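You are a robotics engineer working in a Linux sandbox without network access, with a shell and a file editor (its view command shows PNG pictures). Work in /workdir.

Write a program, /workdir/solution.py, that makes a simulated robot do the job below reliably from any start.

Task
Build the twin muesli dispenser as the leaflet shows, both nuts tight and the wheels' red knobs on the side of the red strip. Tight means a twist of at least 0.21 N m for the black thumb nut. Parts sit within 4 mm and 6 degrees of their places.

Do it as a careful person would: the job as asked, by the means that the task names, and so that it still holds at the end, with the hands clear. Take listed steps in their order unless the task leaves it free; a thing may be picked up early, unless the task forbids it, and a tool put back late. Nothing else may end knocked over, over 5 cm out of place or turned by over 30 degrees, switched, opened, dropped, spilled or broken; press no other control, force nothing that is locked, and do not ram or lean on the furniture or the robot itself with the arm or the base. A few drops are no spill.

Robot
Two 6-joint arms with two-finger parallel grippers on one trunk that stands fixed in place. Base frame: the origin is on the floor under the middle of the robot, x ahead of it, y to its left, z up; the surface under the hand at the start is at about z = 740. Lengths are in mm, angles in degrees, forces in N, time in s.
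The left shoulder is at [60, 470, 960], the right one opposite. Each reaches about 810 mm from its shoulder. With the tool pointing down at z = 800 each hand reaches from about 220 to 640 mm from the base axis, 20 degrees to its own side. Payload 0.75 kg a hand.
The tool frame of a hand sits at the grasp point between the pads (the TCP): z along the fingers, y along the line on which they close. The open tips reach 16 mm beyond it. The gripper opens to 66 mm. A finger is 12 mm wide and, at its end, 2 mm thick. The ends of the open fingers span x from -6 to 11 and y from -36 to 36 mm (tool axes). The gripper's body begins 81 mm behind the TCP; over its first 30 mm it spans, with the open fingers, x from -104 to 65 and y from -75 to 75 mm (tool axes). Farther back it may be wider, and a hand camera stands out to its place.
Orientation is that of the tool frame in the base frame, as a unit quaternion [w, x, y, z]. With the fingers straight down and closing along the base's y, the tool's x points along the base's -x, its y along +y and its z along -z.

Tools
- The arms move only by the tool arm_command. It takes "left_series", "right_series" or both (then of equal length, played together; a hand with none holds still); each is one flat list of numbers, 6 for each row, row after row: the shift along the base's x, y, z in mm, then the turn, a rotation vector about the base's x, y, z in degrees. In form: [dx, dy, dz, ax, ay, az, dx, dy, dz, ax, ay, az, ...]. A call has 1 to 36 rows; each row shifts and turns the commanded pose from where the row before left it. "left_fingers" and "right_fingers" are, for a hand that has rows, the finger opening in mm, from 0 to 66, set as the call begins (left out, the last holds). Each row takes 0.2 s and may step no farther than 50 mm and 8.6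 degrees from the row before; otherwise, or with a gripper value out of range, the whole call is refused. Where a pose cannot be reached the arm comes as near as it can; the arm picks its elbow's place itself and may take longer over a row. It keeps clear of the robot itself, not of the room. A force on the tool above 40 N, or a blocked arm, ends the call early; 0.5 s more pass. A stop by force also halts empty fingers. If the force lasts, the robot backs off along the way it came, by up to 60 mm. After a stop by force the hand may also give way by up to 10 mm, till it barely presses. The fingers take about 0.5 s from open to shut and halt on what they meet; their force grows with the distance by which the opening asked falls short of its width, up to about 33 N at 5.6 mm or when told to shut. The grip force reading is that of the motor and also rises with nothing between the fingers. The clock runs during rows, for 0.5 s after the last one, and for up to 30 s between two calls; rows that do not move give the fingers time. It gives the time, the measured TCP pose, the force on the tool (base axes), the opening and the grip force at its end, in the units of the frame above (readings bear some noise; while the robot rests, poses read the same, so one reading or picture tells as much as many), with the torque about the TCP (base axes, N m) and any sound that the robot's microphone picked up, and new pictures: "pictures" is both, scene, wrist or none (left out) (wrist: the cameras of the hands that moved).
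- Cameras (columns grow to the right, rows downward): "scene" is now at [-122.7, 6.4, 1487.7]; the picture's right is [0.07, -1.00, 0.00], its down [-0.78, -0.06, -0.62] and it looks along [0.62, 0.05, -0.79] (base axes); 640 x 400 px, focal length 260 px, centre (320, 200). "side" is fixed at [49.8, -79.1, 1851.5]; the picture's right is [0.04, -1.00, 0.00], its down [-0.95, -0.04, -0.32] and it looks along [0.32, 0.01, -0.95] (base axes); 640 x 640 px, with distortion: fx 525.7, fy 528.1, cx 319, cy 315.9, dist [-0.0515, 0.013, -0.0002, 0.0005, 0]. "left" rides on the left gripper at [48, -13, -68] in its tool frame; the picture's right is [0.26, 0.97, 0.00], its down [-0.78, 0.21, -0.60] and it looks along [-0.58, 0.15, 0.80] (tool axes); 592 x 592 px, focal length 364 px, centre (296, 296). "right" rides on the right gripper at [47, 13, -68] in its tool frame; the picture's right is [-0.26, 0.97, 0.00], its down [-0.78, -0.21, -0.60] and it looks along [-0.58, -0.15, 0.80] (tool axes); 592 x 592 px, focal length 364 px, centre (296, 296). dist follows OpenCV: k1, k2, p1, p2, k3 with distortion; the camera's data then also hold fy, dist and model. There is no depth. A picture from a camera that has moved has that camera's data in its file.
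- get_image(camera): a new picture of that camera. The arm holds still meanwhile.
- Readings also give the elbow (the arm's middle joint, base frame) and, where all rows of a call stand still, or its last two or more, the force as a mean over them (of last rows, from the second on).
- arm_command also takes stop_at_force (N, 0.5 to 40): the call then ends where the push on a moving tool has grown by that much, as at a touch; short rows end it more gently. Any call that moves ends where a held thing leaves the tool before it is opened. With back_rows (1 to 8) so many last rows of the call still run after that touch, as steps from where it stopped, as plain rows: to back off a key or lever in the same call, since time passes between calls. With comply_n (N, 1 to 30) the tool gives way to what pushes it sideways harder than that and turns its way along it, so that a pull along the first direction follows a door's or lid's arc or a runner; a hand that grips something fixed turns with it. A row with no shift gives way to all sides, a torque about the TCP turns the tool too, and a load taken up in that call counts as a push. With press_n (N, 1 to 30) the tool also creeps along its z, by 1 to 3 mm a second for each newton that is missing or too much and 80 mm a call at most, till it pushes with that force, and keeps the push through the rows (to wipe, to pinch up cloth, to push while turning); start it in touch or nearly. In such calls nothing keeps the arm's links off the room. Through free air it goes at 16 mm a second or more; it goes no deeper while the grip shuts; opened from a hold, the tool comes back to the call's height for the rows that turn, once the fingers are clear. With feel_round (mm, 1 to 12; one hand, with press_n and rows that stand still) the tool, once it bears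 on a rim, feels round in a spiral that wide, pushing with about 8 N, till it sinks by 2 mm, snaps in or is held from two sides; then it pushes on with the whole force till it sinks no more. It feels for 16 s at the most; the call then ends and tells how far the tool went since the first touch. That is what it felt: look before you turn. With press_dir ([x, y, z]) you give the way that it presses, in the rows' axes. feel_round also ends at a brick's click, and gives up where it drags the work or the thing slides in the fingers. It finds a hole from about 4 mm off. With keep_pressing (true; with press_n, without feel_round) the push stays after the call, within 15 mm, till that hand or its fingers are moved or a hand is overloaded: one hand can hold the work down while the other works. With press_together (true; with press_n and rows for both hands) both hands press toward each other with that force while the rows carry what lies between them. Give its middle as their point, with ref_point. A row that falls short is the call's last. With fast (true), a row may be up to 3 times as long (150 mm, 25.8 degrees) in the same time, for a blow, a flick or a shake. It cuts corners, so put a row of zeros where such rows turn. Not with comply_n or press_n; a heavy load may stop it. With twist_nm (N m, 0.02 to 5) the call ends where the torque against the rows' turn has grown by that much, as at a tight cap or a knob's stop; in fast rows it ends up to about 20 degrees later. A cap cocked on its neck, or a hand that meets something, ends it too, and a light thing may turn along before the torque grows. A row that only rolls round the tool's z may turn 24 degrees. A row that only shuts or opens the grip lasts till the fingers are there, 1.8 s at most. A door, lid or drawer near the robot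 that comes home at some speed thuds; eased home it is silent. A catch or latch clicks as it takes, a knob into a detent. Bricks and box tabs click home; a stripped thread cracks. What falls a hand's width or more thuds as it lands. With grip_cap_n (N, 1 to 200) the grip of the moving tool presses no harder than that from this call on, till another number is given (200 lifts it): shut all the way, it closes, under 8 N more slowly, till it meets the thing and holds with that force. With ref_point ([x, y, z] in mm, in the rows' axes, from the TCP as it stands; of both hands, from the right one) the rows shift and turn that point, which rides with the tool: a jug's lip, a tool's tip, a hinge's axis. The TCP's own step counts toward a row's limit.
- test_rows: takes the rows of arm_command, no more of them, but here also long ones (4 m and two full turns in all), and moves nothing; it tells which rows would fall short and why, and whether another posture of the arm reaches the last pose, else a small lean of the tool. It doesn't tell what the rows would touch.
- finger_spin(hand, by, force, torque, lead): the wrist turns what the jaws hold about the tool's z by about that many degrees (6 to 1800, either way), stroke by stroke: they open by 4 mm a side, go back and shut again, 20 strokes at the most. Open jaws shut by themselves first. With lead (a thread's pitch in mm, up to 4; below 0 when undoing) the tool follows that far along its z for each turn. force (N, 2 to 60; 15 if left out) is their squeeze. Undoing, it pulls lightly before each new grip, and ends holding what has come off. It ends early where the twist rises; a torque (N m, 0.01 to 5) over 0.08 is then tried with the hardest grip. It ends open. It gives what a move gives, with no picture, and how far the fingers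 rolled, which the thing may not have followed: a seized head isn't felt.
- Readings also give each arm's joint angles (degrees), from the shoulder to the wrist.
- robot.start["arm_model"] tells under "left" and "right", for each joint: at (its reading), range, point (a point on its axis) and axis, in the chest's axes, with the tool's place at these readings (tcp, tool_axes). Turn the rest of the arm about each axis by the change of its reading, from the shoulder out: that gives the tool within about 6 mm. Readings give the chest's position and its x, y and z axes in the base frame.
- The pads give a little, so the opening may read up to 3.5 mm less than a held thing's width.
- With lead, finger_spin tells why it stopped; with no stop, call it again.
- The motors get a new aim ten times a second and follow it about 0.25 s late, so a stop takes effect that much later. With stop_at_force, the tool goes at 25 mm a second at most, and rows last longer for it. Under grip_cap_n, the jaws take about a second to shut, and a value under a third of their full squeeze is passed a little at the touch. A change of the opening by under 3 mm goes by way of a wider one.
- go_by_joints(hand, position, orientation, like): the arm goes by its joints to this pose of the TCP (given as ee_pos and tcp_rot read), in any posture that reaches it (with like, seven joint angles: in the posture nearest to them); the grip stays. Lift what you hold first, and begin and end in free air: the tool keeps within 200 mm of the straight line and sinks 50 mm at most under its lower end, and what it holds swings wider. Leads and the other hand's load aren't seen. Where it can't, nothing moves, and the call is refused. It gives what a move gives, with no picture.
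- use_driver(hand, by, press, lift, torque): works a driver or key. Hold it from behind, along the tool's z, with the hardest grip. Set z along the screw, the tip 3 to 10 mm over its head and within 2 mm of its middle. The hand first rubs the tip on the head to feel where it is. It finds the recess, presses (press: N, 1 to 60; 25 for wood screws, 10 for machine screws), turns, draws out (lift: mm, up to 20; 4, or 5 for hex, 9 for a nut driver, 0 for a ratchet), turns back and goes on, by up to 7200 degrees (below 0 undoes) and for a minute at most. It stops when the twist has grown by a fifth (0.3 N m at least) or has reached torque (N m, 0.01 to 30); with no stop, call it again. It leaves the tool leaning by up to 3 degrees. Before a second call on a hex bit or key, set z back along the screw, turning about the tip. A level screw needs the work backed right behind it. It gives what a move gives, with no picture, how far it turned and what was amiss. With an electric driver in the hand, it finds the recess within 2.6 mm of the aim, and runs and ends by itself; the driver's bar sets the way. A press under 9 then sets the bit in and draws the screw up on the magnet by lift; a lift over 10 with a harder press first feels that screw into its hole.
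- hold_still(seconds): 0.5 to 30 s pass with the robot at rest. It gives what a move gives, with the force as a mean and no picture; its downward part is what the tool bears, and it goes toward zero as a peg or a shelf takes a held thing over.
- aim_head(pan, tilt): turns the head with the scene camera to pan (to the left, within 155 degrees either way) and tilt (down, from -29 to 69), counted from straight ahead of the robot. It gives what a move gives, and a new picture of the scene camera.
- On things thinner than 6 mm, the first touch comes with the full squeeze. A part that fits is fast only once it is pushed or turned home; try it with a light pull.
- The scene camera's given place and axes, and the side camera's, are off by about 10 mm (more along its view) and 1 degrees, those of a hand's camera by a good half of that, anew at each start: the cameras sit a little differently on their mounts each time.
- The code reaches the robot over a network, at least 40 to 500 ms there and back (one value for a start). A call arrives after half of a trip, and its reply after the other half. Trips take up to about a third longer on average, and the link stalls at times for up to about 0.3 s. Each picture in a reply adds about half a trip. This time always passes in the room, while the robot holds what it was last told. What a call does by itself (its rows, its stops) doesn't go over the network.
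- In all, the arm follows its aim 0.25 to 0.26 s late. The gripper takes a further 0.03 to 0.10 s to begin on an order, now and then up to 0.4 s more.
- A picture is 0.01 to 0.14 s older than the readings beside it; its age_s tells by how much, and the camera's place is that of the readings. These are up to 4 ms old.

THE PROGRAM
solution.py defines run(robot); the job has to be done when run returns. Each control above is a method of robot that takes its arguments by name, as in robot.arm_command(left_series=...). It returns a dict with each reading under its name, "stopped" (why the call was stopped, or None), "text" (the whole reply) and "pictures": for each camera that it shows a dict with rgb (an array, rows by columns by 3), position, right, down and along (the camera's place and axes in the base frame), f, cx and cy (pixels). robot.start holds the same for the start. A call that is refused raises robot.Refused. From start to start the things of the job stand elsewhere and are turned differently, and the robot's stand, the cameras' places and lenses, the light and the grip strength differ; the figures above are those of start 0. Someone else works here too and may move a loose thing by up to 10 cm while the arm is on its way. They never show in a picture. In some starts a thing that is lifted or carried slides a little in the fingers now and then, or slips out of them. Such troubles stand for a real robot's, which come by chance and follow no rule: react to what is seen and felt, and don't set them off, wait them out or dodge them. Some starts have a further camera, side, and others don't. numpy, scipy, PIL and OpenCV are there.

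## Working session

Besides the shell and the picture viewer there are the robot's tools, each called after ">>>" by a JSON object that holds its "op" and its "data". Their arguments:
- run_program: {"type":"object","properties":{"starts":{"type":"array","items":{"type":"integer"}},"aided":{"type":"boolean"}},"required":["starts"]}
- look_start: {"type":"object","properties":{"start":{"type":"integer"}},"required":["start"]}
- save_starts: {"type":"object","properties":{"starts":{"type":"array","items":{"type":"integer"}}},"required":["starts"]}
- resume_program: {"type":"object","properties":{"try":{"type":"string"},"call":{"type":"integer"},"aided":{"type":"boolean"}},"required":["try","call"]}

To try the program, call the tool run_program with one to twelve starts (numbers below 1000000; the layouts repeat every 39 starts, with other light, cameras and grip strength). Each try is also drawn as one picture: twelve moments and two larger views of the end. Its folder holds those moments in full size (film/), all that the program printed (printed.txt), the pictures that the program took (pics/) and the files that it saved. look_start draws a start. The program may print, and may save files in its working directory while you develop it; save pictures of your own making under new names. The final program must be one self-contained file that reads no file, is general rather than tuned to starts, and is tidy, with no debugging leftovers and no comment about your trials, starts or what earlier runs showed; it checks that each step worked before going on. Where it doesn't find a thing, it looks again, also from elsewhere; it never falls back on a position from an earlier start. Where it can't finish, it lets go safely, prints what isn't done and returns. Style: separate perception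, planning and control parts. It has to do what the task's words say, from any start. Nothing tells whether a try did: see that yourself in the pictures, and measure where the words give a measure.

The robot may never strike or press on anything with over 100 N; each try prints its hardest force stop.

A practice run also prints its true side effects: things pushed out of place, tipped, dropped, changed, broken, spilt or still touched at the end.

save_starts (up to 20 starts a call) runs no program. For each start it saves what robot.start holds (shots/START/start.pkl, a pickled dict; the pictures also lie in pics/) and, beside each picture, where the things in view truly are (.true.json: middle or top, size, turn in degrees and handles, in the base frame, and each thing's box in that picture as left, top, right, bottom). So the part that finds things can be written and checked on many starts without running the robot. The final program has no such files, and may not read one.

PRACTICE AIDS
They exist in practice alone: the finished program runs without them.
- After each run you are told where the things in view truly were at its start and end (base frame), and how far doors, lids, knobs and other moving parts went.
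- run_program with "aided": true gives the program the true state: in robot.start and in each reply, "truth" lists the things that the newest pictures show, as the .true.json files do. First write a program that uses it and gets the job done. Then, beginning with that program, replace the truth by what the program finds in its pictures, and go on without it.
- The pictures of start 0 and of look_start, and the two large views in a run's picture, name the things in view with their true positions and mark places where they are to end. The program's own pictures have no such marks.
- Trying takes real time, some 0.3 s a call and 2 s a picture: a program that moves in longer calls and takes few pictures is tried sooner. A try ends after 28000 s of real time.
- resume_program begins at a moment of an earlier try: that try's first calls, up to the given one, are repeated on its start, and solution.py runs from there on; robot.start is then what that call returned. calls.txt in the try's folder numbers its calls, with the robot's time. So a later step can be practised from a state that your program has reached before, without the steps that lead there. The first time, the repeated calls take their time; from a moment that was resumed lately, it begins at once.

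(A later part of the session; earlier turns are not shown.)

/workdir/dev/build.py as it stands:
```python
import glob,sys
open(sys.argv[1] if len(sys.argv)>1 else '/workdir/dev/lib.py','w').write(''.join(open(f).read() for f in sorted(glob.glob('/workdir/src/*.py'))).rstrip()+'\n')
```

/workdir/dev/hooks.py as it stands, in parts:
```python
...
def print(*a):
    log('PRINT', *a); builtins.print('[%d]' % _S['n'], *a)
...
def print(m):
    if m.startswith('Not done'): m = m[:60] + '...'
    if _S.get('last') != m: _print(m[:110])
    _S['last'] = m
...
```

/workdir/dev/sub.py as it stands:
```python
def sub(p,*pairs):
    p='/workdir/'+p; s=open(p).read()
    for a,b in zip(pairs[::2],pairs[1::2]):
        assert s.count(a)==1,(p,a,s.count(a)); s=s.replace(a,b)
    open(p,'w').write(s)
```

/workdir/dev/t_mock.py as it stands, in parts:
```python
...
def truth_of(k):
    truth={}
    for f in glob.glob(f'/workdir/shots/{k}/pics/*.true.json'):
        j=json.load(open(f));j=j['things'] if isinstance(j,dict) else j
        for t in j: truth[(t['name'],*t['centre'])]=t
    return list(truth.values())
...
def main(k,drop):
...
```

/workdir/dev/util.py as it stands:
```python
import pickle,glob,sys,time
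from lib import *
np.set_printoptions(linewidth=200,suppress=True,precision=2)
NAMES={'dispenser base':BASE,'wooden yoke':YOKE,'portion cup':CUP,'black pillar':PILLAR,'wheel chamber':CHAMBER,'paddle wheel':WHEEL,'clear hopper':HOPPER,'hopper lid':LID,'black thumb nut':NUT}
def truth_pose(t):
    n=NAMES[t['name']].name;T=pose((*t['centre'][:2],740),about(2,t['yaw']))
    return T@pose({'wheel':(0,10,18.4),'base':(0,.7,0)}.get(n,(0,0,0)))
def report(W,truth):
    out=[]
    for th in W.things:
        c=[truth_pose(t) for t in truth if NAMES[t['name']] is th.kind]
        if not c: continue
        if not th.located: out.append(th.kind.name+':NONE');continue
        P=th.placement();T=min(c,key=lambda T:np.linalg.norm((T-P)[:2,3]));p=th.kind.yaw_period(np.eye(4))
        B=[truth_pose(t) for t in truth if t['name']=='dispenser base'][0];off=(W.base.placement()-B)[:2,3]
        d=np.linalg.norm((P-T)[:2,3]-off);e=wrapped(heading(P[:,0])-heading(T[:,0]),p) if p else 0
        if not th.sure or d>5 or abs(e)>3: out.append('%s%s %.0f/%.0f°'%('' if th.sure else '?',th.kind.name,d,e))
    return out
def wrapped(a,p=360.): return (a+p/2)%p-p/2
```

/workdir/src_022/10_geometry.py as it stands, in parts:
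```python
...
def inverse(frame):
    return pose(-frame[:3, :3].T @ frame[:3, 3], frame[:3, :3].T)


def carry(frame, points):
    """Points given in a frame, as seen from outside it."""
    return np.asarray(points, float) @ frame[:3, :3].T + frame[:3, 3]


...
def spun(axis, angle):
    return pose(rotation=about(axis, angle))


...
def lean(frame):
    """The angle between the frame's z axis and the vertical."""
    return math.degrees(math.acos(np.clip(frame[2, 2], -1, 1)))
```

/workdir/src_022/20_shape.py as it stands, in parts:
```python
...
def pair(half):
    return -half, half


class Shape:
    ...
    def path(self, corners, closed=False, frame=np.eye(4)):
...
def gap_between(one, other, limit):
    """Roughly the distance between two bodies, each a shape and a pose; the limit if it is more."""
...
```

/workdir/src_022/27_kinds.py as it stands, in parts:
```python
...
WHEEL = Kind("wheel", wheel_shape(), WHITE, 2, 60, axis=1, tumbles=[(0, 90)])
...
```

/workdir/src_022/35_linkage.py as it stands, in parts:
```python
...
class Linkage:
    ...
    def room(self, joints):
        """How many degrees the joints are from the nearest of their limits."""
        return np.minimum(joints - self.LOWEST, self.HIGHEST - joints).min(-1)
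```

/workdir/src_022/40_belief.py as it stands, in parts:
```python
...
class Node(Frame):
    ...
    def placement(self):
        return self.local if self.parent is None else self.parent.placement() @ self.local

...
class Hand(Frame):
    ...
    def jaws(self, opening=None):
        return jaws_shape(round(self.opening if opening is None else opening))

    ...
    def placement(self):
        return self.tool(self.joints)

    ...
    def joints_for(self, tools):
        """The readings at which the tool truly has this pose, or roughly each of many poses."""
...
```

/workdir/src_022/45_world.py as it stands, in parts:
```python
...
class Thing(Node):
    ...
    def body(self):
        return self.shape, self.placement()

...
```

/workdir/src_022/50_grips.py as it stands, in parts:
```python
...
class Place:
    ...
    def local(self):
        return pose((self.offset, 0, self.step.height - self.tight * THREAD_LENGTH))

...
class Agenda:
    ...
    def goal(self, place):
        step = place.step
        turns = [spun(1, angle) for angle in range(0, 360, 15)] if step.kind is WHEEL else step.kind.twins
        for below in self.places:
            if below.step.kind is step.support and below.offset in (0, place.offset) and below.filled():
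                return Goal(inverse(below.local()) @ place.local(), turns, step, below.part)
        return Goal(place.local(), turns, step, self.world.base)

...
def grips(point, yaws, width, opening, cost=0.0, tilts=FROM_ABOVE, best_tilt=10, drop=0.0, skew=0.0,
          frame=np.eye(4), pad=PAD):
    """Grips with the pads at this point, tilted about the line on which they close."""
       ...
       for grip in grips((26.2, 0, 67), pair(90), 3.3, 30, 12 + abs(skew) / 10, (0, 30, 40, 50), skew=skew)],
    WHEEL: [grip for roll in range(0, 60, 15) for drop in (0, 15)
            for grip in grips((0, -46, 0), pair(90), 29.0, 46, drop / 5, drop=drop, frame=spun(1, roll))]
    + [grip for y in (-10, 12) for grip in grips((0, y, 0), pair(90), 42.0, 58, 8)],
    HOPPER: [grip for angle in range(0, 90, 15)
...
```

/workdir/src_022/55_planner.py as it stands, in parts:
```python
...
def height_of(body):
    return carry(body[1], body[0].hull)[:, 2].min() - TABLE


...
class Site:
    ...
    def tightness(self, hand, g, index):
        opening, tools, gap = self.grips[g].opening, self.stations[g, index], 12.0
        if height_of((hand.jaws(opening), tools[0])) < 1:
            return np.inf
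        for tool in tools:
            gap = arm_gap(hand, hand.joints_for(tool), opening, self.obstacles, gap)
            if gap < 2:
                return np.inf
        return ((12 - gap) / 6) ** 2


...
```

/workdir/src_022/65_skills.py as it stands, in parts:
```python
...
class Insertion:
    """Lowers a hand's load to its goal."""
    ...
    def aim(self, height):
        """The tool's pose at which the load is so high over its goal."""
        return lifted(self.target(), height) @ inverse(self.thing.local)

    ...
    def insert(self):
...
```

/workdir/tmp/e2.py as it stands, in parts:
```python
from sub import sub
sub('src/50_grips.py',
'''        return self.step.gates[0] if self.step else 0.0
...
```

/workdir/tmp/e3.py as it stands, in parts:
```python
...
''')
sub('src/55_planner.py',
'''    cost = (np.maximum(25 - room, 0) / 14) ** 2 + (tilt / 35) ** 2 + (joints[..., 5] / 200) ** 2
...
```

```bash
cd /workdir; python dev/build.py; cat > dev/t_wheel.py <<'EOF'
import t_mock, sys
from t_mock import *
_run=Insertion.run
def run(self):
    if self.thing.kind is WHEEL and self.goal.step:
        W=self.arm.world; ch=self.goal.support; T=self.aim(self.drop); L=inverse(ch.placement())@T; z=L[:3,2]; hand=self.arm.hand
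        g=self.arm.grip
        cam=carry(L,hand.camera.local[:3,3])
        gaps=[gap_between((hand.jaws(o),T),ch.body(),30) for o in (29,46)]
        others=min(gap_between((hand.jaws(46),T),t.body(),30) for t in W.things if t is not ch and t is not self.thing)
        print('   wheel %s lean-over-chamber %.0f side %.0f tilt %.0f drop %d width %.0f gaps %s others %.0f cam %s room %.0f'%(hand.name,np.degrees(np.arctan2(-z[1],-z[2])),np.degrees(np.arctan2(z[0],-z[2])),180-lean(T),g.drop,g.width,np.round(gaps,1),others,cam.round(),hand.linkage.room(hand.joints_for(T))))
    return _run(self)
Insertion.run=run
for a in sys.argv[1:]: main(int(a),None)
EOF
cd dev; export OMP_NUM_THREADS=1; (PYTHONPATH=.:$PYTHONPATH timeout 560 python t_wheel.py 32 11 13 14 0 1 2 3 4 5 6 7 8 9 10 12 15 16 17 > ../tmp/w1.txt 2>&1 &) ; PYTHONPATH=.:$PYTHONPATH timeout 560 python t_wheel.py 18 19 20 21 22 23 24 25 26 27 28 29 30 31 33 34 35 36 37 38 > ../tmp/w2.txt 2>&1; sleep 5; grep -hv "dispenser is built" ../tmp/w1.txt ../tmp/w2.txt | cut -c1-140
```

```text
   wheel right lean-over-chamber -10 side 15 tilt 18 drop 0 width 29 gaps [ 8.3 10.8] others 17 cam [-12. -13. 133.] room 24
   wheel left lean-over-chamber 27 side -45 tilt 48 drop 15 width 29 gaps [-1.4  2.4] others 18 cam [ 35.  25. 112.] room 15
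32 calls 490 sim 1008 cpu 10 s0/288 s0/288 
   wheel right lean-over-chamber -0 side 45 tilt 45 drop 0 width 29 gaps [5.1 6.7] others 11 cam [-47.  -3. 105.] room 17
   wheel left lean-over-chamber 14 side -45 tilt 46 drop 0 width 29 gaps [0.2 4.3] others 9 cam [40. 10. 98.] room 14
11 calls 530 sim 1099 cpu 11 s8/168 s0/288 
   wheel right lean-over-chamber -0 side 15 tilt 15 drop 0 width 29 gaps [3.1 6.1] others 15 cam [ -9.  -2. 120.] room 22
   wheel left lean-over-chamber -0 side -45 tilt 45 drop 0 width 29 gaps [5.1 6.7] others 11 cam [ 46.  -2. 104.] room 21
13 calls 531 sim 1095 cpu 18 Rnut Rwhe s0/288 s0/288 
   wheel right lean-over-chamber 0 side 45 tilt 45 drop 0 width 29 gaps [5.1 6.7] others 11 cam [-48.  -3. 105.] room 16
   wheel left lean-over-chamber 14 side -45 tilt 46 drop 0 width 29 gaps [0.2 4.3] others 9 cam [40. 10. 98.] room 17
14 calls 551 sim 1130 cpu 22 Rnut Rwhe s0/288 s8/160 
   wheel left lean-over-chamber -10 side -0 tilt 10 drop 0 width 29 gaps [10.8 10.8] others 22 cam [-13. -17. 125.] room 28
   wheel right lean-over-chamber -20 side 0 tilt 20 drop 0 width 29 gaps [11.7 11.7] others 21 cam [ -13. -115.  100.] room 42
 0 calls 492 sim 1015 cpu 11 s0/288 s0/288 
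   wheel left lean-over-chamber -21 side 15 tilt 25 drop 0 width 29 gaps [11.2 11.2] others 17 cam [  -3. -114.  100.] room 31
   wheel right lean-over-chamber -10 side -15 tilt 18 drop 0 width 29 gaps [4.2 6.2] others 17 cam [   6. -103.  112.] room 36
 1 calls 497 sim 1044 cpu 13 s0/288 s0/288 
   wheel left lean-over-chamber -10 side -0 tilt 10 drop 0 width 29 gaps [10.8 10.8] others 22 cam [-12. -17. 124.] room 30
   wheel right lean-over-chamber -20 side 0 tilt 20 drop 0 width 29 gaps [11.7 11.7] others 21 cam [ -14. -114.  100.] room 41
 2 calls 495 sim 1029 cpu 17 s0/288 s0/288 
   wheel left lean-over-chamber -21 side 15 tilt 25 drop 0 width 29 gaps [11.2 11.2] others 17 cam [  -3. -114.  100.] room 32
   wheel right lean-over-chamber 10 side 0 tilt 10 drop 15 width 29 gaps [3.4 3.4] others 24 cam [ 12.  11. 126.] room 29
 3 calls 492 sim 1020 cpu 12 s0/288 s0/288 
   wheel left lean-over-chamber -20 side -0 tilt 20 drop 0 width 29 gaps [11.7 11.7] others 21 cam [  13. -114.   98.] room 39
   wheel right lean-over-chamber -10 side -0 tilt 10 drop 0 width 29 gaps [10.8 10.8] others 22 cam [ 12. -17. 126.] room 29
 4 calls 495 sim 1039 cpu 13 s0/288 s0/288 
   wheel left lean-over-chamber -10 side 0 tilt 10 drop 0 width 29 gaps [10.8 10.8] others 22 cam [-13. -17. 125.] room 34
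   wheel right lean-over-chamber -21 side -15 tilt 25 drop 0 width 29 gaps [11.2 11.2] others 17 cam [   3. -114.  102.] room 27
 5 calls 536 sim 1104 cpu 13 Rcha s0/288 s8/152 
   wheel left lean-over-chamber -10 side 0 tilt 10 drop 0 width 29 gaps [10.8 10.8] others 22 cam [-12. -17. 125.] room 36
   wheel right lean-over-chamber -21 side -15 tilt 25 drop 0 width 29 gaps [11.2 11.2] others 17 cam [   3. -114.  101.] room 31
 6 calls 515 sim 1071 cpu 10 s0/288 s8/168 
   wheel left lean-over-chamber -20 side -0 tilt 20 drop 0 width 29 gaps [11.7 11.8] others 21 cam [  13. -114.   99.] room 24
   wheel right lean-over-chamber -20 side 0 tilt 20 drop 0 width 29 gaps [11.7 11.8] others 21 cam [ -13. -114.  100.] room 39
 7 calls 494 sim 1026 cpu 10 s0/288 s0/288 
   wheel left lean-over-chamber -21 side 15 tilt 25 drop 0 width 29 gaps [11.2 11.2] others 17 cam [  -3. -114.  100.] room 28
   wheel right lean-over-chamber -10 side -15 tilt 18 drop 0 width 29 gaps [4.2 6.2] others 17 cam [   7. -103.  111.] room 38
 8 calls 514 sim 1053 cpu 10 s8/160 s0/288 
   wheel left lean-over-chamber -10 side -0 tilt 10 drop 0 width 29 gaps [10.8 10.8] others 22 cam [-13. -17. 124.] room 32
   wheel right lean-over-chamber -20 side 0 tilt 20 drop 0 width 29 gaps [11.7 11.7] others 21 cam [ -12. -114.  100.] room 25
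 9 calls 514 sim 1076 cpu 11 Rnut s0/288 s0/288 
   wheel right lean-over-chamber 27 side 45 tilt 48 drop 15 width 29 gaps [-1.4  2.4] others 18 cam [-33.  22. 107.] room 13
   wheel left lean-over-chamber -0 side -45 tilt 45 drop 0 width 29 gaps [5.1 6.7] others 11 cam [ 47.  -3. 104.] room 18
10 calls 563 sim 1131 cpu 11 s8/120 s8/168 
   wheel left lean-over-chamber -10 side 15 tilt 18 drop 0 width 29 gaps [4.2 6.2] others 17 cam [  -6. -103.  110.] room 38
   wheel right lean-over-chamber -10 side -15 tilt 18 drop 0 width 29 gaps [ 8.4 10.8] others 17 cam [ 35. -16. 120.] room 28
12 calls 496 sim 1039 cpu 10 s0/288 s0/288 
   wheel left lean-over-chamber -20 side -0 tilt 20 drop 0 width 29 gaps [11.7 11.8] others 21 cam [  12. -113.   98.] room 36
   wheel right lean-over-chamber -20 side 0 tilt 20 drop 0 width 29 gaps [11.7 11.7] others 21 cam [ -13. -114.  100.] room 24
15 calls 531 sim 1105 cpu 12 Rnut Rcha s0/288 s0/288 
   wheel left lean-over-chamber -20 side -0 tilt 20 drop 0 width 29 gaps [11.7 11.7] others 21 cam [  13. -114.   98.] room 27
   wheel right lean-over-chamber -0 side -15 tilt 15 drop 0 width 29 gaps [3.1 6.1] others 15 cam [ 33.  -2. 114.] room 29
16 calls 493 sim 1031 cpu 9 s0/288 s0/288 
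   wheel left lean-over-chamber -10 side 0 tilt 10 drop 0 width 29 gaps [10.8 10.8] others 22 cam [-12. -17. 125.] room 33
   wheel right lean-over-chamber -20 side -0 tilt 20 drop 0 width 29 gaps [11.7 11.7] others 21 cam [ -13. -115.  100.] room 25
17 calls 550 sim 1145 cpu 21 Rnut Rwhe Rwhe s0/288 s0/288 
   wheel left lean-over-chamber -10 side 15 tilt 18 drop 0 width 29 gaps [4.1 6.2] others 17 cam [  -5. -104.  111.] room 35
   wheel right lean-over-chamber -14 side -45 tilt 46 drop 0 width 29 gaps [5.2 7.2] others 11 cam [  45. -104.   97.] room 19
18 calls 729 sim 1384 cpu 20 Rpil Rcup Rnut Rcha Rhop s0/288 s24/64 
   wheel left lean-over-chamber -10 side 15 tilt 18 drop 0 width 29 gaps [ 8.3 10.8] others 17 cam [-34. -17. 118.] room 32
   wheel right lean-over-chamber -10 side -15 tilt 18 drop 0 width 29 gaps [4.2 6.2] others 17 cam [   6. -102.  112.] room 38
19 calls 512 sim 1060 cpu 12 Rnut s0/288 s0/288 
   wheel left lean-over-chamber -10 side 15 tilt 18 drop 0 width 29 gaps [4.2 6.2] others 17 cam [  -6. -102.  110.] room 39
   wheel right lean-over-chamber -10 side -0 tilt 10 drop 0 width 29 gaps [10.8 10.8] others 22 cam [ 12. -17. 126.] room 24
20 calls 494 sim 1027 cpu 9 s0/288 s0/288 
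   wheel left lean-over-chamber -20 side -0 tilt 20 drop 0 width 29 gaps [11.7 11.7] others 21 cam [  13. -114.   99.] room 34
   wheel right lean-over-chamber -10 side -15 tilt 18 drop 0 width 29 gaps [4.2 6.2] others 17 cam [   6. -102.  112.] room 28
21 calls 516 sim 1068 cpu 15 Rwhe s0/288 s0/288 
   wheel left lean-over-chamber -0 side 15 tilt 15 drop 0 width 29 gaps [3.1 6.1] others 15 cam [-33.  -2. 112.] room 34
   wheel right lean-over-chamber -20 side 0 tilt 20 drop 0 width 29 gaps [11.7 11.7] others 21 cam [ -12. -115.  100.] room 43
22 calls 494 sim 1031 cpu 13 s0/288 s0/288 
   wheel left lean-over-chamber -10 side 15 tilt 18 drop 0 width 29 gaps [4.2 6.2] others 17 cam [  -6. -102.  111.] room 30
   wheel right lean-over-chamber -10 side 0 tilt 10 drop 0 width 29 gaps [10.8 10.8] others 22 cam [ 13. -17. 126.] room 38
23 calls 494 sim 1027 cpu 12 s0/288 s0/288 
   wheel right lean-over-chamber -12 side 30 tilt 31 drop 0 width 29 gaps [11.  11.5] others 12 cam [-32. -18. 121.] room 25
   wheel left lean-over-chamber 14 side -45 tilt 46 drop 0 width 29 gaps [0.2 4.3] others 9 cam [40. 10. 98.] room 15
24 calls 493 sim 1023 cpu 14 s0/288 s0/288 
   wheel left lean-over-chamber -10 side 15 tilt 18 drop 0 width 29 gaps [4.2 6.2] others 17 cam [  -6. -103.  110.] room 35
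   wheel right lean-over-chamber -12 side -30 tilt 31 drop 0 width 29 gaps [11.  11.5] others 12 cam [ 54. -16. 108.] room 24
25 calls 566 sim 1119 cpu 18 Rwhe s0/288 s16/112 
   wheel left lean-over-chamber -10 side 15 tilt 18 drop 0 width 29 gaps [4.2 6.2] others 17 cam [  -6. -102.  110.] room 36
   wheel right lean-over-chamber -10 side -15 tilt 18 drop 0 width 29 gaps [4.2 6.2] others 17 cam [   5. -103.  112.] room 27
26 calls 494 sim 1029 cpu 12 s0/288 s0/288 
   wheel left lean-over-chamber -10 side -0 tilt 10 drop 0 width 29 gaps [10.8 10.8] others 22 cam [-13. -17. 125.] room 30
   wheel right lean-over-chamber -20 side -0 tilt 20 drop 0 width 29 gaps [11.7 11.7] others 21 cam [ -12. -115.  100.] room 27
27 calls 534 sim 1119 cpu 23 Rnut Rwhe s0/288 s0/288 
   wheel left lean-over-chamber -20 side 0 tilt 20 drop 0 width 29 gaps [11.7 11.7] others 21 cam [  12. -113.   99.] room 35
   wheel right lean-over-chamber -20 side -0 tilt 20 drop 0 width 29 gaps [11.7 11.8] others 21 cam [ -13. -114.  100.] room 37
28 calls 494 sim 1037 cpu 11 s0/288 s0/288 
   wheel left lean-over-chamber -20 side 0 tilt 20 drop 0 width 29 gaps [11.7 11.7] others 21 cam [  13. -114.   98.] room 36
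   wheel right lean-over-chamber -20 side 0 tilt 20 drop 0 width 29 gaps [11.7 11.7] others 21 cam [ -12. -115.  100.] room 38
29 calls 494 sim 1035 cpu 11 s0/288 s0/288 
   wheel left lean-over-chamber -21 side 15 tilt 25 drop 0 width 29 gaps [11.2 11.2] others 17 cam [  -3. -114.  100.] room 27
   wheel right lean-over-chamber -20 side -0 tilt 20 drop 0 width 29 gaps [11.7 11.7] others 21 cam [ -12. -114.  100.] room 41
30 calls 554 sim 1133 cpu 18 Rwhe Rwhe s8/152 s0/288 
   wheel left lean-over-chamber -20 side 0 tilt 20 drop 0 width 29 gaps [11.7 11.7] others 21 cam [  13. -114.   98.] room 34
   wheel right lean-over-chamber -10 side -15 tilt 18 drop 0 width 29 gaps [4.2 6.2] others 17 cam [   6. -103.  111.] room 34
31 calls 495 sim 1035 cpu 11 s0/288 s0/288 
   wheel left lean-over-chamber -21 side 15 tilt 25 drop 0 width 29 gaps [11.2 11.2] others 17 cam [  -3. -114.  100.] room 20
   wheel right lean-over-chamber -20 side 0 tilt 20 drop 0 width 29 gaps [11.7 11.7] others 21 cam [ -13. -115.  100.] room 38
33 calls 538 sim 1108 cpu 10 s16/128 s0/288 
   wheel left lean-over-chamber -10 side 0 tilt 10 drop 0 width 29 gaps [10.8 10.8] others 22 cam [-13. -17. 124.] room 26
   wheel right lean-over-chamber -0 side -15 tilt 15 drop 0 width 29 gaps [3.1 6.1] others 15 cam [ 33.  -2. 113.] room 32
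34 calls 496 sim 1040 cpu 9 s0/288 s0/288 
   wheel left lean-over-chamber -10 side 15 tilt 18 drop 0 width 29 gaps [4.2 6.2] others 17 cam [  -6. -103.  110.] room 33
   wheel right lean-over-chamber -10 side -15 tilt 18 drop 0 width 29 gaps [4.2 6.2] others 17 cam [   6. -102.  112.] room 28
35 calls 495 sim 1032 cpu 10 s0/288 s0/288 
   wheel left lean-over-chamber -10 side 15 tilt 18 drop 0 width 29 gaps [4.2 6.2] others 17 cam [  -6. -102.  110.] room 38
   wheel right lean-over-chamber -20 side 0 tilt 20 drop 0 width 29 gaps [11.7 11.7] others 21 cam [ -13. -114.  100.] room 41
36 calls 495 sim 1027 cpu 11 s0/288 s0/288 
   wheel left lean-over-chamber -10 side -0 tilt 10 drop 0 width 29 gaps [10.8 10.8] others 22 cam [-12. -17. 125.] room 32
   wheel right lean-over-chamber -20 side -0 tilt 20 drop 0 width 29 gaps [11.7 11.8] others 21 cam [ -13. -114.  100.] room 41
37 calls 492 sim 1017 cpu 10 s0/288 s0/288 
   wheel left lean-over-chamber -10 side 15 tilt 18 drop 0 width 29 gaps [4.2 6.2] others 17 cam [  -6. -102.  110.] room 25
   wheel right lean-over-chamber -10 side -15 tilt 18 drop 0 width 29 gaps [4.2 6.2] others 17 cam [   7. -102.  111.] room 27
38 calls 530 sim 1094 cpu 11 s0/288 s8/144 
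```

```bash
cd /workdir/dev; cat sub.py; cat > /tmp/e1.py <<'EOF'
from sub import sub
sub('src/55_planner.py','''        opening, tools, gap = self.grips[g].opening, self.stations[g, index], 12.0
        if height_of((hand.jaws(opening), tools[0])) < 1:
            return np.inf
        for tool in tools:
''','''        grip, tools, gap = self.grips[g], self.stations[g, index], 12.0
        if height_of((hand.jaws(grip.opening), tools[0])) < 1:
            return np.inf
        for tool, opening in [(tool, grip.opening) for tool in tools] + [(tools[0], grip.width)]:
''')
sub('src/50_grips.py','''    WHEEL: [grip for roll in range(0, 60, 15) for drop in (0, 15)
            for grip in grips((0, -46, 0), pair(90), 29.0, 46, drop / 5, drop=drop, frame=spun(1, roll))]
''','''    WHEEL: [grip for roll in range(0, 60, 15) for drop in (0, 15) for outwards in (0, 3)
            for grip in grips((0, -46 - outwards, 0), pair(90), 29.0, 46, (drop + outwards) / 5, drop=drop,
                              frame=spun(1, roll))]
''')
EOF
PYTHONPATH=.:$PYTHONPATH python /tmp/e1.py; cd ..; cat src/27_kinds.py; python dev/build.py; cd dev;  export OMP_NUM_THREADS=1; (PYTHONPATH=.:$PYTHONPATH timeout 560 python t_wheel.py 32 11 13 14 0 1 > ../tmp/w1.txt 2>&1 &) ; PYTHONPATH=.:$PYTHONPATH timeout 560 python t_wheel.py 10 18 24 3 16 22 > ../tmp/w2.txt 2>&1; sleep 15; grep -hv "dispenser is built" ../tmp/w1.txt ../tmp/w2.txt | cut -c1-140
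```

```text
def sub(p,*pairs):
    p='/workdir/'+p; s=open(p).read()
    for a,b in zip(pairs[::2],pairs[1::2]):
        assert s.count(a)==1,(p,a,s.count(a)); s=s.replace(a,b)
    open(p,'w').write(s)
# ---------------------------------------------------------------------------
# The kinds of things
# ---------------------------------------------------------------------------

def grounded(shape, rotation):
    """The pose, so turned, in which a shape just touches the plane z = 0."""
    return pose((0, 0, -(shape.hull @ rotation[2]).min()), rotation)


class Kind:
    """A kind of thing. It looks the same when turned by the period about its axis; a round one has period 0.

    The tumbles are the turns that take it from its usual rest on the table to its other ones.
    """

    def __init__(self, name, shape, material, count, period, axis=2, tumbles=(), flip=None, clarity=1.0):
        self.name, self.shape, self.material, self.count = name, shape, material, count
        self.period, self.axis, self.clarity = period, axis, clarity
        self.rests = [grounded(shape, about(*tumble)) for tumble in ((0, 0), *tumbles)]
        self.twins = [spun(axis, angle) for angle in np.arange(0, 360, period or 10)]
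        if flip is not None:
            self.twins += [flip @ twin for twin in self.twins]

    def yaw_period(self, rest):
        """The same period for turns on the table."""
        return self.period if abs(rest[2, self.axis]) > 0.99 else 360


LEAFLET = Kind("leaflet", leaflet_shape(), WHITE, 1, 360)
BASE = Kind("base", base_shape(), STEEL, 1, 360)
CUP = Kind("cup", cup_shape(), WHITE, 2, 0, tumbles=[(0, 83), (0, 180)])
PILLAR = Kind("pillar", pillar_shape(), BLACK, 2, 0, tumbles=[(0, 90)], flip=pose((0, 0, 80), about(0, 180)))
YOKE = Kind("yoke", yoke_shape(), WOOD, 1, 180)
NUT = Kind("nut", nut_shape(), BLACK, 2, 0, tumbles=[(0, 90), (0, 180)])
CHAMBER = Kind("chamber", chamber_shape(), WHITE, 2, 180, tumbles=[(0, 90), (1, 90), (0, 180)])
WHEEL = Kind("wheel", wheel_shape(), WHITE, 2, 60, axis=1, tumbles=[(0, 90)])
HOPPER = Kind("hopper", hopper_shape(), CLEAR, 2, 90, tumbles=[(0, 90), (0, 180)], clarity=0.8)
LID = Kind("lid", lid_shape(), RED, 2, 0, tumbles=[(0, 148), (0, 180)])
KINDS = [LEAFLET, BASE, YOKE, CUP, PILLAR, NUT, CHAMBER, WHEEL, HOPPER, LID]


   wheel right lean-over-chamber -10 side 15 tilt 18 drop 0 width 29 gaps [ 8.3 10.8] others 17 cam [-12. -13. 133.] room 24
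   wheel left lean-over-chamber -0 side -30 tilt 30 drop 0 width 29 gaps [7.8 9.3] others 14 cam [ 29.  -4. 122.] room 18
32 calls 510 sim 1049 cpu 25 Rwhe s0/288 s0/288 
10 calls 501 sim 1042 cpu 46 s8/120 s8/168 
     Setback: there is no way to take the wheel to its place. Rlid 
     Not done: the wheel at -50 mm along the base, the wheel at +50 mm along the base, the hopper at -50 mm along the base, the hopper at +5
   wheel left lean-over-chamber -10 side -0 tilt 10 drop 0 width 29 gaps [7.4 8.2] others 22 cam [  13. -105.  109.] room 42
   wheel right lean-over-chamber -14 side -45 tilt 46 drop 0 width 29 gaps [8.1 9.3] others 13 cam [  42. -106.   98.] room 19
18 calls 729 sim 1384 cpu 25 Rpil Rcup Rnut Rcha Rhop s0/288 s24/64 
   wheel right lean-over-chamber -12 side 30 tilt 31 drop 0 width 29 gaps [11.  11.5] others 12 cam [-32. -18. 121.] room 25
   wheel left lean-over-chamber 14 side -45 tilt 46 drop 0 width 29 gaps [2.2 6.5] others 9 cam [40.  7. 98.] room 14
24 calls 493 sim 1025 cpu 15 s0/288 s0/288 
   wheel left lean-over-chamber -21 side 15 tilt 25 drop 0 width 29 gaps [11.2 11.2] others 17 cam [  -3. -114.  100.] room 32
   wheel right lean-over-chamber 10 side 0 tilt 10 drop 15 width 29 gaps [5.6 6.4] others 24 cam [ 12.   8. 126.] room 29
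 3 calls 493 sim 1021 cpu 13 s0/288 s0/288 
   wheel left lean-over-chamber -20 side -0 tilt 20 drop 0 width 29 gaps [11.7 11.7] others 21 cam [  13. -114.   98.] room 27
   wheel right lean-over-chamber -0 side 0 tilt 0 drop 0 width 29 gaps [7.8 7.8] others 22 cam [ 12.  -5. 120.] room 31
16 calls 493 sim 1029 cpu 13 s0/288 s0/288 
   wheel left lean-over-chamber -0 side -0 tilt 0 drop 0 width 29 gaps [7.8 7.8] others 22 cam [-13.  -5. 118.] room 25
   wheel right lean-over-chamber -20 side 0 tilt 20 drop 0 width 29 gaps [11.7 11.7] others 21 cam [ -12. -115.  100.] room 43
22 calls 494 sim 1034 cpu 15 s0/288 s0/288 
```

```bash
cd /workdir/dev; sleep 30; cat ../tmp/w1.txt | cut -c1-140; python - <<'EOF'
import sys; sys.path.insert(0,'.')
from t_mock import *
for k in (10,11,13,14,18,24,32):
    print(k,[(t['centre'],t['yaw']) for t in truth_of(k) if 'base' in t['name']],[(t['centre'],t['yaw']) for t in truth_of(k) if 'paddle' in t['name']])
EOF
sed -n 215,300p ../src/55_planner.py; ls ../runs | grep -E "start(10|49|88|127|11|50|89|128|167|14|53|92|24|63|102)$"
```

```text
   wheel right lean-over-chamber -10 side 15 tilt 18 drop 0 width 29 gaps [ 8.3 10.8] others 17 cam [-12. -13. 133.] room 24
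   wheel left lean-over-chamber -0 side -30 tilt 30 drop 0 width 29 gaps [7.8 9.3] others 14 cam [ 29.  -4. 122.] room 18
32 calls 510 sim 1049 cpu 25 Rwhe s0/288 s0/288 
     The dispenser is built.
10 [([519.0, -77.0, 801.0], 120.0)] [([396.0, 161.0, 758.0], 55.0), ([572.0, -492.0, 758.0], -123.0)]
11 [([563.0, 50.0, 801.0], 92.0)] [([389.0, 324.0, 758.0], 70.0), ([344.0, -196.0, 758.0], 98.0)]
13 [([462.0, -53.0, 801.0], 93.0)] [([461.0, 186.0, 758.0], 145.0), ([603.0, -61.0, 758.0], 149.0)]
14 [([523.0, -15.0, 801.0], 88.0)] [([639.0, 181.0, 758.0], -10.0), ([356.0, -345.0, 758.0], -4.0)]
18 [([509.0, 138.0, 801.0], -88.0)] [([467.0, 422.0, 758.0], 6.0), ([388.0, -250.0, 758.0], -57.0)]
24 [([469.0, 55.0, 801.0], 62.0)] [([412.0, 442.0, 758.0], 4.0), ([360.0, -202.0, 758.0], -95.0)]
32 [([429.0, -42.0, 801.0], 85.0)] [([598.0, 199.0, 758.0], 78.0), ([412.0, -461.0, 758.0], -44.0)]
        source, best = self.site(thing), None
        if not (source.usable() and target.usable()):
            return None
        places = (source.place, target.place) if all_the_way else (source.place,)
        for goal in self.stops(thing, self.handy_spots(thing, places, away_from), rest):
            first = transfer(source, self.site(thing, goal), limit)
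            stop = first and self.site(thing, goal, target.obstacles)
            onward = first and transfer(stop, target if all_the_way else stop, limit - first.cost)
            if onward:
                best, limit = goal, first.cost + onward.cost - 0.5
        return best

    def righting(self, thing):
        """A goal on the table that takes a fallen part a step nearer to standing upright, or None."""
        spots, rests = self.handy_spots(thing, [thing.centre()])[::3], thing.kind.rests
        for count, rest in enumerate(rests):
            better = [goal.local for other in rests[:count or 1] for goal in self.stops(thing, spots, other)]
            goal = better and self.relay(thing, self.site(thing, Goal(np.eye(4), better)), rest, 2 * FEASIBLE)
            if goal:
                return goal
        return None

    def blocker(self, thing):
        """A loose neighbour without which a hemmed-in part could be picked, or None."""
        if self.site(thing).usable():
            return None
        loose = [other for other in self.world.things if other.located and other.parent is None
                 and other.kind in GRIPS and other is not thing]
        loose.sort(key=lambda other: gap_between(thing.body(), other.body(), 200))
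        return next((other for other in loose[:4]
                     if self.site(thing, None, self.obstacles(thing, other)).usable()), None)

    def preparation(self, agenda, settled, easy=EASY):
        """A part and a goal on the table for it that make a later step easier, if that step is not easy yet."""
        sites = self.forecast(agenda)
        for thing, (source, target) in sites.items():
            if thing.stands() and (thing in settled or transfer(source, target, easy)):
                continue
            direct = thing.stands() and transfer(source, target)
            if thing.stands():
                goal = self.relay(thing, target, thing.kind.rests[0], direct.cost if direct else 2 * FEASIBLE)
            else:
                goal = self.righting(thing)
            if goal:
                return thing, goal
            if direct:
                settled.add(thing)
            elif not source.usable():
                mover = self.blocker(thing) or thing
                goal = self.relay(mover, sites[mover][1], mover.kind.rests[0], away_from=thing, all_the_way=False)
                if goal:
                    return mover, goal
        return None, None

    def best_turn(self, hand, grip, goal):
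        """The cost and the index of the goal's best turn for the load, as it lies in the fingers now."""
        load = self.world.load(hand)
        grip = replace(grip, tool=inverse(load.local))
        poses = goal.placement() @ np.array(goal.turns)
        return Site([hand], [grip], poses, self.obstacles(), goal.entry()).best(hand, 0)

    def aside(self, hand, grip):
        """A goal on the table for the load and its best turn: upright, else in another rest, else as it hangs."""
        load, home = self.world.load(hand), hand.linkage.shoulder * (0, 0.6, 0) + (400, 0, TABLE)
        spots = sorted(self.free_spots(load), key=lambda spot: np.linalg.norm(spot - home))
        for rest in load.kind.rests + [lifted(grounded(load.shape, DOWN @ load.local[:3, :3]), 6)]:
            best, least = None, np.inf
            for count, goal in enumerate(self.stops(load, spots[::5] + spots, rest)):
                cost, index = self.best_turn(hand, grip, goal)
                if cost < least:
                    best, least = (goal, index), cost
                if least < count / 4 or count > 400:
                    break
            if best:
                return best
        return None

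    def stroke(self, nut):
        """The best way to turn a nut on its rod, if any: a long stroke with an upright hand and a bent elbow."""
        obstacles, best, merit = self.obstacles(nut, self.world.base), None, -np.inf
        turns = np.array([spun(2, -yaw) for yaw in range(0, 720, 8)])
        for (bend, worth), grip, hand in itertools.product(((25, 1.0), (0, 0.35)), TWISTING_GRIPS, self.world.hands):
            tools = nut.placement() @ turns @ grip.tool
            postures, penalty = hand.joints_for(tools), 3 * (180 - lean(grip.tool))
            free = (hand.linkage.room(postures) > 4) & (postures[:, 2] > Linkage.STRAIGHT_ELBOW + bend)
            free &= hand.linkage.room(hand.joints_for(backed(tools, HOVER / 2))) > 0
008_start10
008_start11
008_start14
008_start24
012_start10
013_start10
014_start10
014_start11
016_start11
016_start14
017_start11
017_start14
017_start24
018_start49
019_start50
019_start63
020_start128
020_start167
020_start50
020_start53
020_start89
```

```bash
cd /workdir; pkill -f t_wheel.py; for r in 018_start49 019_start63 020_start50 020_start53 020_start89 020_start128 020_start167 017_start24; do echo == $r; grep -E "PICK wheel|PRESS wheel|PLACED wheel|PRINT" runs/$r/log.txt | cut -c1-170; done
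```

```text
== 018_start49
[336 1192s] PICK wheel right [ 572.4 -491.2  758.7] lean 0 tilt 20 drop 15 q [  -4.3   51.8   55.8    6.8   90.  -152.5]
[345 1220s]   PRESS wheel to 48.2  -> h 45.1 [44.9 45.2]
[346 1224s]   PRESS wheel to 15.0  -> h 11.5 [11.3 11.7]
[348 1230s] PLACED wheel  [ 0.2 -0.  -0.1 16.2  9.3  1.5]
[350 1241s] PICK wheel left [397.3 163.5 758.7] lean 0 tilt 0 drop 0 q [-40.2  37.7  78.8  -2.9  64.1  -7.6]
[356 1259s] PRINT Setback: the left arm was stopped (stopped in row 17 (left hand): the held thing left the tool; the commanded 
[365 1297s] PICK wheel left [626.  213.6 758.6] lean 60 tilt 31 drop 0 q [-33.3  48.8  65.5  24.7  44.4  17.4]
[375 1330s]   PRESS wheel to 48.2  -> h 46.2 [46.2 46.2]
[376 1334s]   PRESS wheel to -2.5  -> h 2.4 [1.3 3.6]
[379 1344s]   PRESS wheel to 4.6  -> h 1.8 [2.8 0.8]
[381 1351s] PLACED wheel  [  0.2  -0.2   0.4 -17.1 -11.5   1.3]
[465 1682s] PRINT Setback: a wheel has left its place.
[506 1982s] PRINT Setback: no loose wheel is in sight.
[548 2259s] PLACED wheel  [ 0.7  0.2 -0.8 19.4 11.2 -0.3]
[553 2286s] PRINT The dispenser is built.
== 019_start63
[296 995s] PRINT Setback: the right arm was stopped (stopped in row 8 (right hand): the held thing left the tool; the commanded
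[352 1216s] PICK wheel right [ 332.9 -201.6  758.5] lean 0 tilt 10 drop 0 q [  54.9   14.4  121.7   -9.7   39.  -103. ]
[362 1248s]   PRESS wheel to 48.2  -> h 48.9 [49.  48.7]
[363 1252s]   PRESS wheel to -2.5  -> h 0.6 [0.6 0.5]
[365 1258s] PLACED wheel  [  0.3   0.8  -0.7  26.2 -13.2   0.4]
[367 1270s] PICK wheel left [404.8 442.  758.5] lean 0 tilt 10 drop 0 q [ -3.5  15.1 120.6 -13.9  42.1  92.4]
[376 1302s]   PRESS wheel to 48.2  -> h 44.5 [44.5 44.5]
[377 1306s]   PRESS wheel to -2.5  -> h 1.3 [1.4 1.2]
[379 1312s] PLACED wheel  [ -1.4  -0.7   0.4 -39.   20.    0.7]
[441 1562s] PRINT The dispenser is built.
== 020_start50
[20 120s] PRINT Setback: the right arm was stopped (stopped in row 14 (right hand): the held thing left the tool; the commande
[34 170s] PRINT Setback: the right arm was stopped (stopped in row 13 (right hand): the held thing left the tool; the commande
[47 215s] PRINT Setback: the right arm was stopped (stopped in row 10 (right hand): the held thing left the tool; the commande
[97 410s] PRINT Setback: the left hand did not close on its part.
[129 562s] PICK wheel left [383.7 324.3 758.6] lean 0 tilt 0 drop 0 q [-24.3  21.5 108.6   1.1  48.1  -7.2]
[136 582s]   PRESS wheel to -1.5  -> h 0.4 
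[138 587s] PLACED wheel table [ 0.9  1.4 -0.6  2.3 -0.9  0.3]
[482 1782s] PICK wheel right [ 342.2 -196.3  758.5] lean 0 tilt 0 drop 0 q [39.9 26.  99.9  2.3 53.8 33. ]
[492 1813s]   PRESS wheel to 48.2  -> h 50.5 [50.6 50.4]
[493 1818s]   PRESS wheel to -2.5  -> h 0.8 [0.7 0.8]
[495 1823s] PLACED wheel  [-0.5  0.6  0.3 46.2 -9.4 -0. ]
[497 1833s] PICK wheel left [400.3 378.7 758.8] lean 0 tilt 18 drop 0 q [ -5.6  19.  115.8 -23.9  42.9  37.8]
[504 1856s]   PRESS wheel to 48.2  -> h 44.1 [43.9 44.3]
[505 1861s]   PRESS wheel to -2.5  -> h 0.5 [0.5 0.5]
[507 1866s] PLACED wheel  [  0.9  -0.3  -0.9 -36.7   5.7  -1.1]
[559 2083s] PRINT The dispenser is built.
== 020_start53
[37 227s] PICK wheel left [641.2 181.6 758.6] lean 60 tilt 31 drop 0 q [-29.4  46.1  71.3   0.   32.6  72.8]
[46 277s]   PRESS wheel to -1.5  -> h 0.1 
[48 282s] PLACED wheel table [ 0.3  0.3 -0.3  2.5  0.7  0.1]
[342 1336s] PICK wheel right [ 358.5 -345.2  758.5] lean 0 tilt 0 drop 0 q [ 15.2   8.8 129.2   2.4  42.3 112.6]
[350 1365s]   PRESS wheel to 48.2  -> h 47.1 [47.1 47. ]
[351 1370s]   PRESS wheel to -2.5  -> h 1.0 [1.  0.9]
[353 1375s] PLACED wheel  [ 1.  -0.3  0.2 46.4 -0.2 -0. ]
[355 1386s] PICK wheel left [451.4 324.9 758.3] lean 1 tilt 10 drop 0 q [-20.5  24.9 103.4   5.4  44.4 -25. ]
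[364 1418s]   PRESS wheel to 48.2  -> h 48.4 [48.4 48.4]
[365 1422s]   PRESS wheel to -2.5  -> h 0.2 [0.  0.4]
[367 1428s] PLACED wheel  [  0.1  -0.9   0.4 -49.2   0.4   0.2]
[436 1715s] PRINT The dispenser is built.
== 020_start89
[21 138s] PRINT Setback: the right arm was stopped (stopped in row 17 (right hand): the held thing left the tool; the commande
[35 194s] PRINT Setback: the right arm was stopped (stopped in row 9 (right hand): the held thing left the tool; the commanded
[47 244s] PRINT Setback: the right arm was stopped (stopped in row 10 (right hand): the held thing left the tool; the commande
[59 297s] PRINT Setback: the right arm was stopped (stopped in row 9 (right hand): the held thing left the tool; the commanded
[71 347s] PRINT Setback: the right hand has lost its load.
[105 519s] PICK wheel left [384.1 324.3 758.6] lean 0 tilt 0 drop 0 q [-24.2  21.5 108.5   0.9  48.   -7.1]
[114 549s]   PRESS wheel to -1.5  -> h 0.0 
[116 555s] PLACED wheel table [ 1.2 -1.  -0.3 -0.7  0.8 -0.5]
[441 1732s] PICK wheel right [ 341.5 -196.   758.5] lean 0 tilt 0 drop 0 q [ 40.   26.  100.4   2.2  53.4  33.4]
[448 1758s]   PRESS wheel to 48.2  -> h 44.7 [44.7 44.7]
[449 1763s]   PRESS wheel to -2.5  -> h 0.3 [0.1 0.5]
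[451 1769s] PLACED wheel  [-0.8  0.6  0.4 46.4 -6.6  0.5]
[453 1780s] PICK wheel left [475.3 348.6 758.3] lean 1 tilt 10 drop 0 q [-16.8  26.6 100.8  -3.   41.1  13.2]
[460 1805s]   PRESS wheel to 48.2  -> h 47.8 [47.8 47.8]
[461 1810s]   PRESS wheel to -2.5  -> h 1.3 [1.3 1.2]
[463 1816s] PLACED wheel  [ -0.4   0.2   1.1 -46.2   7.8   0.5]
[533 2109s] PRINT The dispenser is built.
== 020_start128
[24 151s] PRINT Setback: the right arm was stopped (stopped in row 22 (right hand): the held thing left the tool; the commande
[336 1249s] PICK wheel right [ 341.4 -196.   758.7] lean 0 tilt 0 drop 0 q [ 39.8  25.8 100.4   2.   54.4  33.4]
[345 1277s]   PRESS wheel to 48.2  -> h 42.9 [42.7 43.1]
[346 1281s]   PRESS wheel to -2.5  -> h 0.4 [0.2 0.7]
[348 1286s] PLACED wheel  [-1.4  0.7  0.7 42.7 -8.1 -0.4]
[350 1297s] PICK wheel left [382.9 324.3 758.6] lean 60 tilt 18 drop 0 q [-35.9  18.4 117.2  27.2  39.7 -37. ]
[362 1333s]   PRESS wheel to 48.2  -> h 48.6 [48.5 48.6]
[363 1338s]   PRESS wheel to -2.5  -> h 0.2 [0.1 0.3]
[365 1344s] PLACED wheel  [ 0.8  0.1  0.7 -4.9  1.4  0.5]
[425 1590s] PRINT The dispenser is built.
== 020_start167
[348 1375s] PICK wheel right [ 341.3 -195.8  758.5] lean 0 tilt 10 drop 0 q [ 43.7  21.2 110.   -6.9  41.4  43.2]
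[356 1402s]   PRESS wheel to 48.2  -> h 46.3 [46.2 46.3]
[357 1407s]   PRESS wheel to -2.5  -> h 0.2 [0.2 0.2]
[359 1412s] PLACED wheel  [ 1.6  0.9 -0.  47.  -6.8 -0.3]
[361 1424s] PICK wheel left [383.7 324.  758.8] lean 60 tilt 18 drop 0 q [-36.1  18.6 117.   27.2  39.7 -36.7]
[372 1460s]   PRESS wheel to 48.2  -> h 51.2 [51.2 51.2]
[373 1464s]   PRESS wheel to -2.5  -> h 0.8 [0.8 0.9]
[375 1470s] PLACED wheel  [ 0.2 -0.9  0.6 -4.4  1.1  0.9]
[432 1701s] PRINT The dispenser is built.
== 017_start24
[319 1161s] PICK wheel right [ 354.1 -202.9  758.6] lean 60 tilt 18 drop 0 q [  56.    23.7  107.6  -14.4   56.6 -107.9]
[330 1194s]   PRESS wheel to 48.2  -> h 46.5 [46.4 46.5]
[331 1198s]   PRESS wheel to -2.5  -> h -0.3 [-0.3 -0.2]
[333 1203s] PLACED wheel  [  1.1   0.6  -0.6  68.9 -36.9   0.3]
[335 1215s] PICK wheel left [405.3 441.5 758.5] lean 0 tilt 10 drop 0 q [ -3.6  15.  120.6 -14.1  42.   92.3]
[344 1247s]   PRESS wheel to 48.2  -> h 47.9 [47.8 48. ]
[345 1252s]   PRESS wheel to -2.5  -> h 0.3 [0.2 0.4]
[347 1257s] PLACED wheel  [  0.6  -1.   -0.7 -40.3  20.5  -0.2]
[402 1496s] PRINT The dispenser is built.
```

```bash
cd /workdir; cat src/35_linkage.py
```

```text
# ---------------------------------------------------------------------------
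# Kinematics
# ---------------------------------------------------------------------------

class Linkage:
    """An arm's six joints: waist, shoulder, elbow, forearm roll, wrist pitch and wrist roll."""

    UPPER_ARM, FOREARM, TOOL = np.array([59.55, 0.0, 300.0]), 300.0, 199.75
    STRAIGHT_ELBOW = heading((UPPER_ARM[2], UPPER_ARM[0]))
    LOWEST = np.array([-100.0, -90.0, STRAIGHT_ELBOW + 12, -120.0, 10.0, -171.0])
    HIGHEST = np.array([100.0, 69.0, 165.0, 120.0, 122.0, 171.0])

    def __init__(self, side):
        """The side is 1 for the right arm and -1 for the left."""
        self.shoulder = np.array([60.0, -470.0 * side, 960.0])
        self.senses = np.array([side, 1, 1, side, 1, side])

    def links(self, joints):
        """The tool's pose, and a point and the direction of each joint's axis."""
        point, rotation, points, axes = self.shoulder, np.eye(3), [], []
        offsets = {2: self.UPPER_ARM, 3: self.FOREARM * UP}
        for k, (axis, angle) in enumerate(zip((2, 1, 1, 2, 1, 2), joints)):
            if k in offsets:
                point = point + rotation @ offsets[k]
            rotation = rotation @ about(axis, angle)
            points.append(point)
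            axes.append(rotation[:, axis])
        return pose(point + self.TOOL * rotation[:, 2], rotation), np.array(points), np.array(axes)

    def tool(self, joints):
        return self.links(joints)[0]

    def jacobian(self, joints):
        tool, points, axes = self.links(joints)
        return np.c_[np.radians(np.cross(axes, tool[:3, 3] - points)), axes].T

    def loads(self, joints):
        """Roughly, the torque of the links' weight about each joint, in N m."""
        tool, points, axes = self.links(joints)
        centres = np.array([points[1] + points[2], points[2] + points[3], 1.2 * points[3] + 0.8 * tool[:3, 3]]) / 2
        weights = np.array([7.8, 6.9, 7.8]) * (np.arange(6)[:, None] <= np.array([1, 2, 5]))
        moments = (weights[..., None] * (centres - points[:, None])).sum(1)
        return (np.cross(moments, -UP) * axes).sum(1) / 1000

    def joints(self, tools):
        """The joint angles for one tool pose or many; out of reach, the elbow comes out straight."""
        wrist = tools[..., :3, 3] - self.TOOL * tools[..., :3, 2] - self.shoulder
        waist = np.arctan2(wrist[..., 1], wrist[..., 0])
        out, upper = np.hypot(wrist[..., 0], wrist[..., 1]), np.linalg.norm(self.UPPER_ARM)
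        cosine = (out ** 2 + wrist[..., 2] ** 2 - upper ** 2 - self.FOREARM ** 2) / (2 * upper * self.FOREARM)
        bend = np.arccos(np.clip(cosine, -1, 1))
        rise = np.arctan2(out, wrist[..., 2])
        rise = rise - np.arctan2(self.FOREARM * np.sin(bend), upper + self.FOREARM * np.cos(bend))
        forearm = Rotation.from_euler("ZY", np.stack([waist, rise + bend], -1).reshape(-1, 2)).as_matrix()
        hand = np.swapaxes(forearm.reshape(tools[..., :3, :3].shape), -1, -2) @ tools[..., :3, :3]
        angles = np.stack([waist, rise, bend, np.arctan2(hand[..., 1, 2], hand[..., 0, 2]),
                           np.arccos(np.clip(hand[..., 2, 2], -1, 1)),
                           np.arctan2(hand[..., 2, 1], -hand[..., 2, 0])], -1)
        return np.degrees(angles) + self.STRAIGHT_ELBOW * np.array([0, -1, 1, 0, 0, 0])

    def room(self, joints):
        """How many degrees the joints are from the nearest of their limits."""
        return np.minimum(joints - self.LOWEST, self.HIGHEST - joints).min(-1)
```

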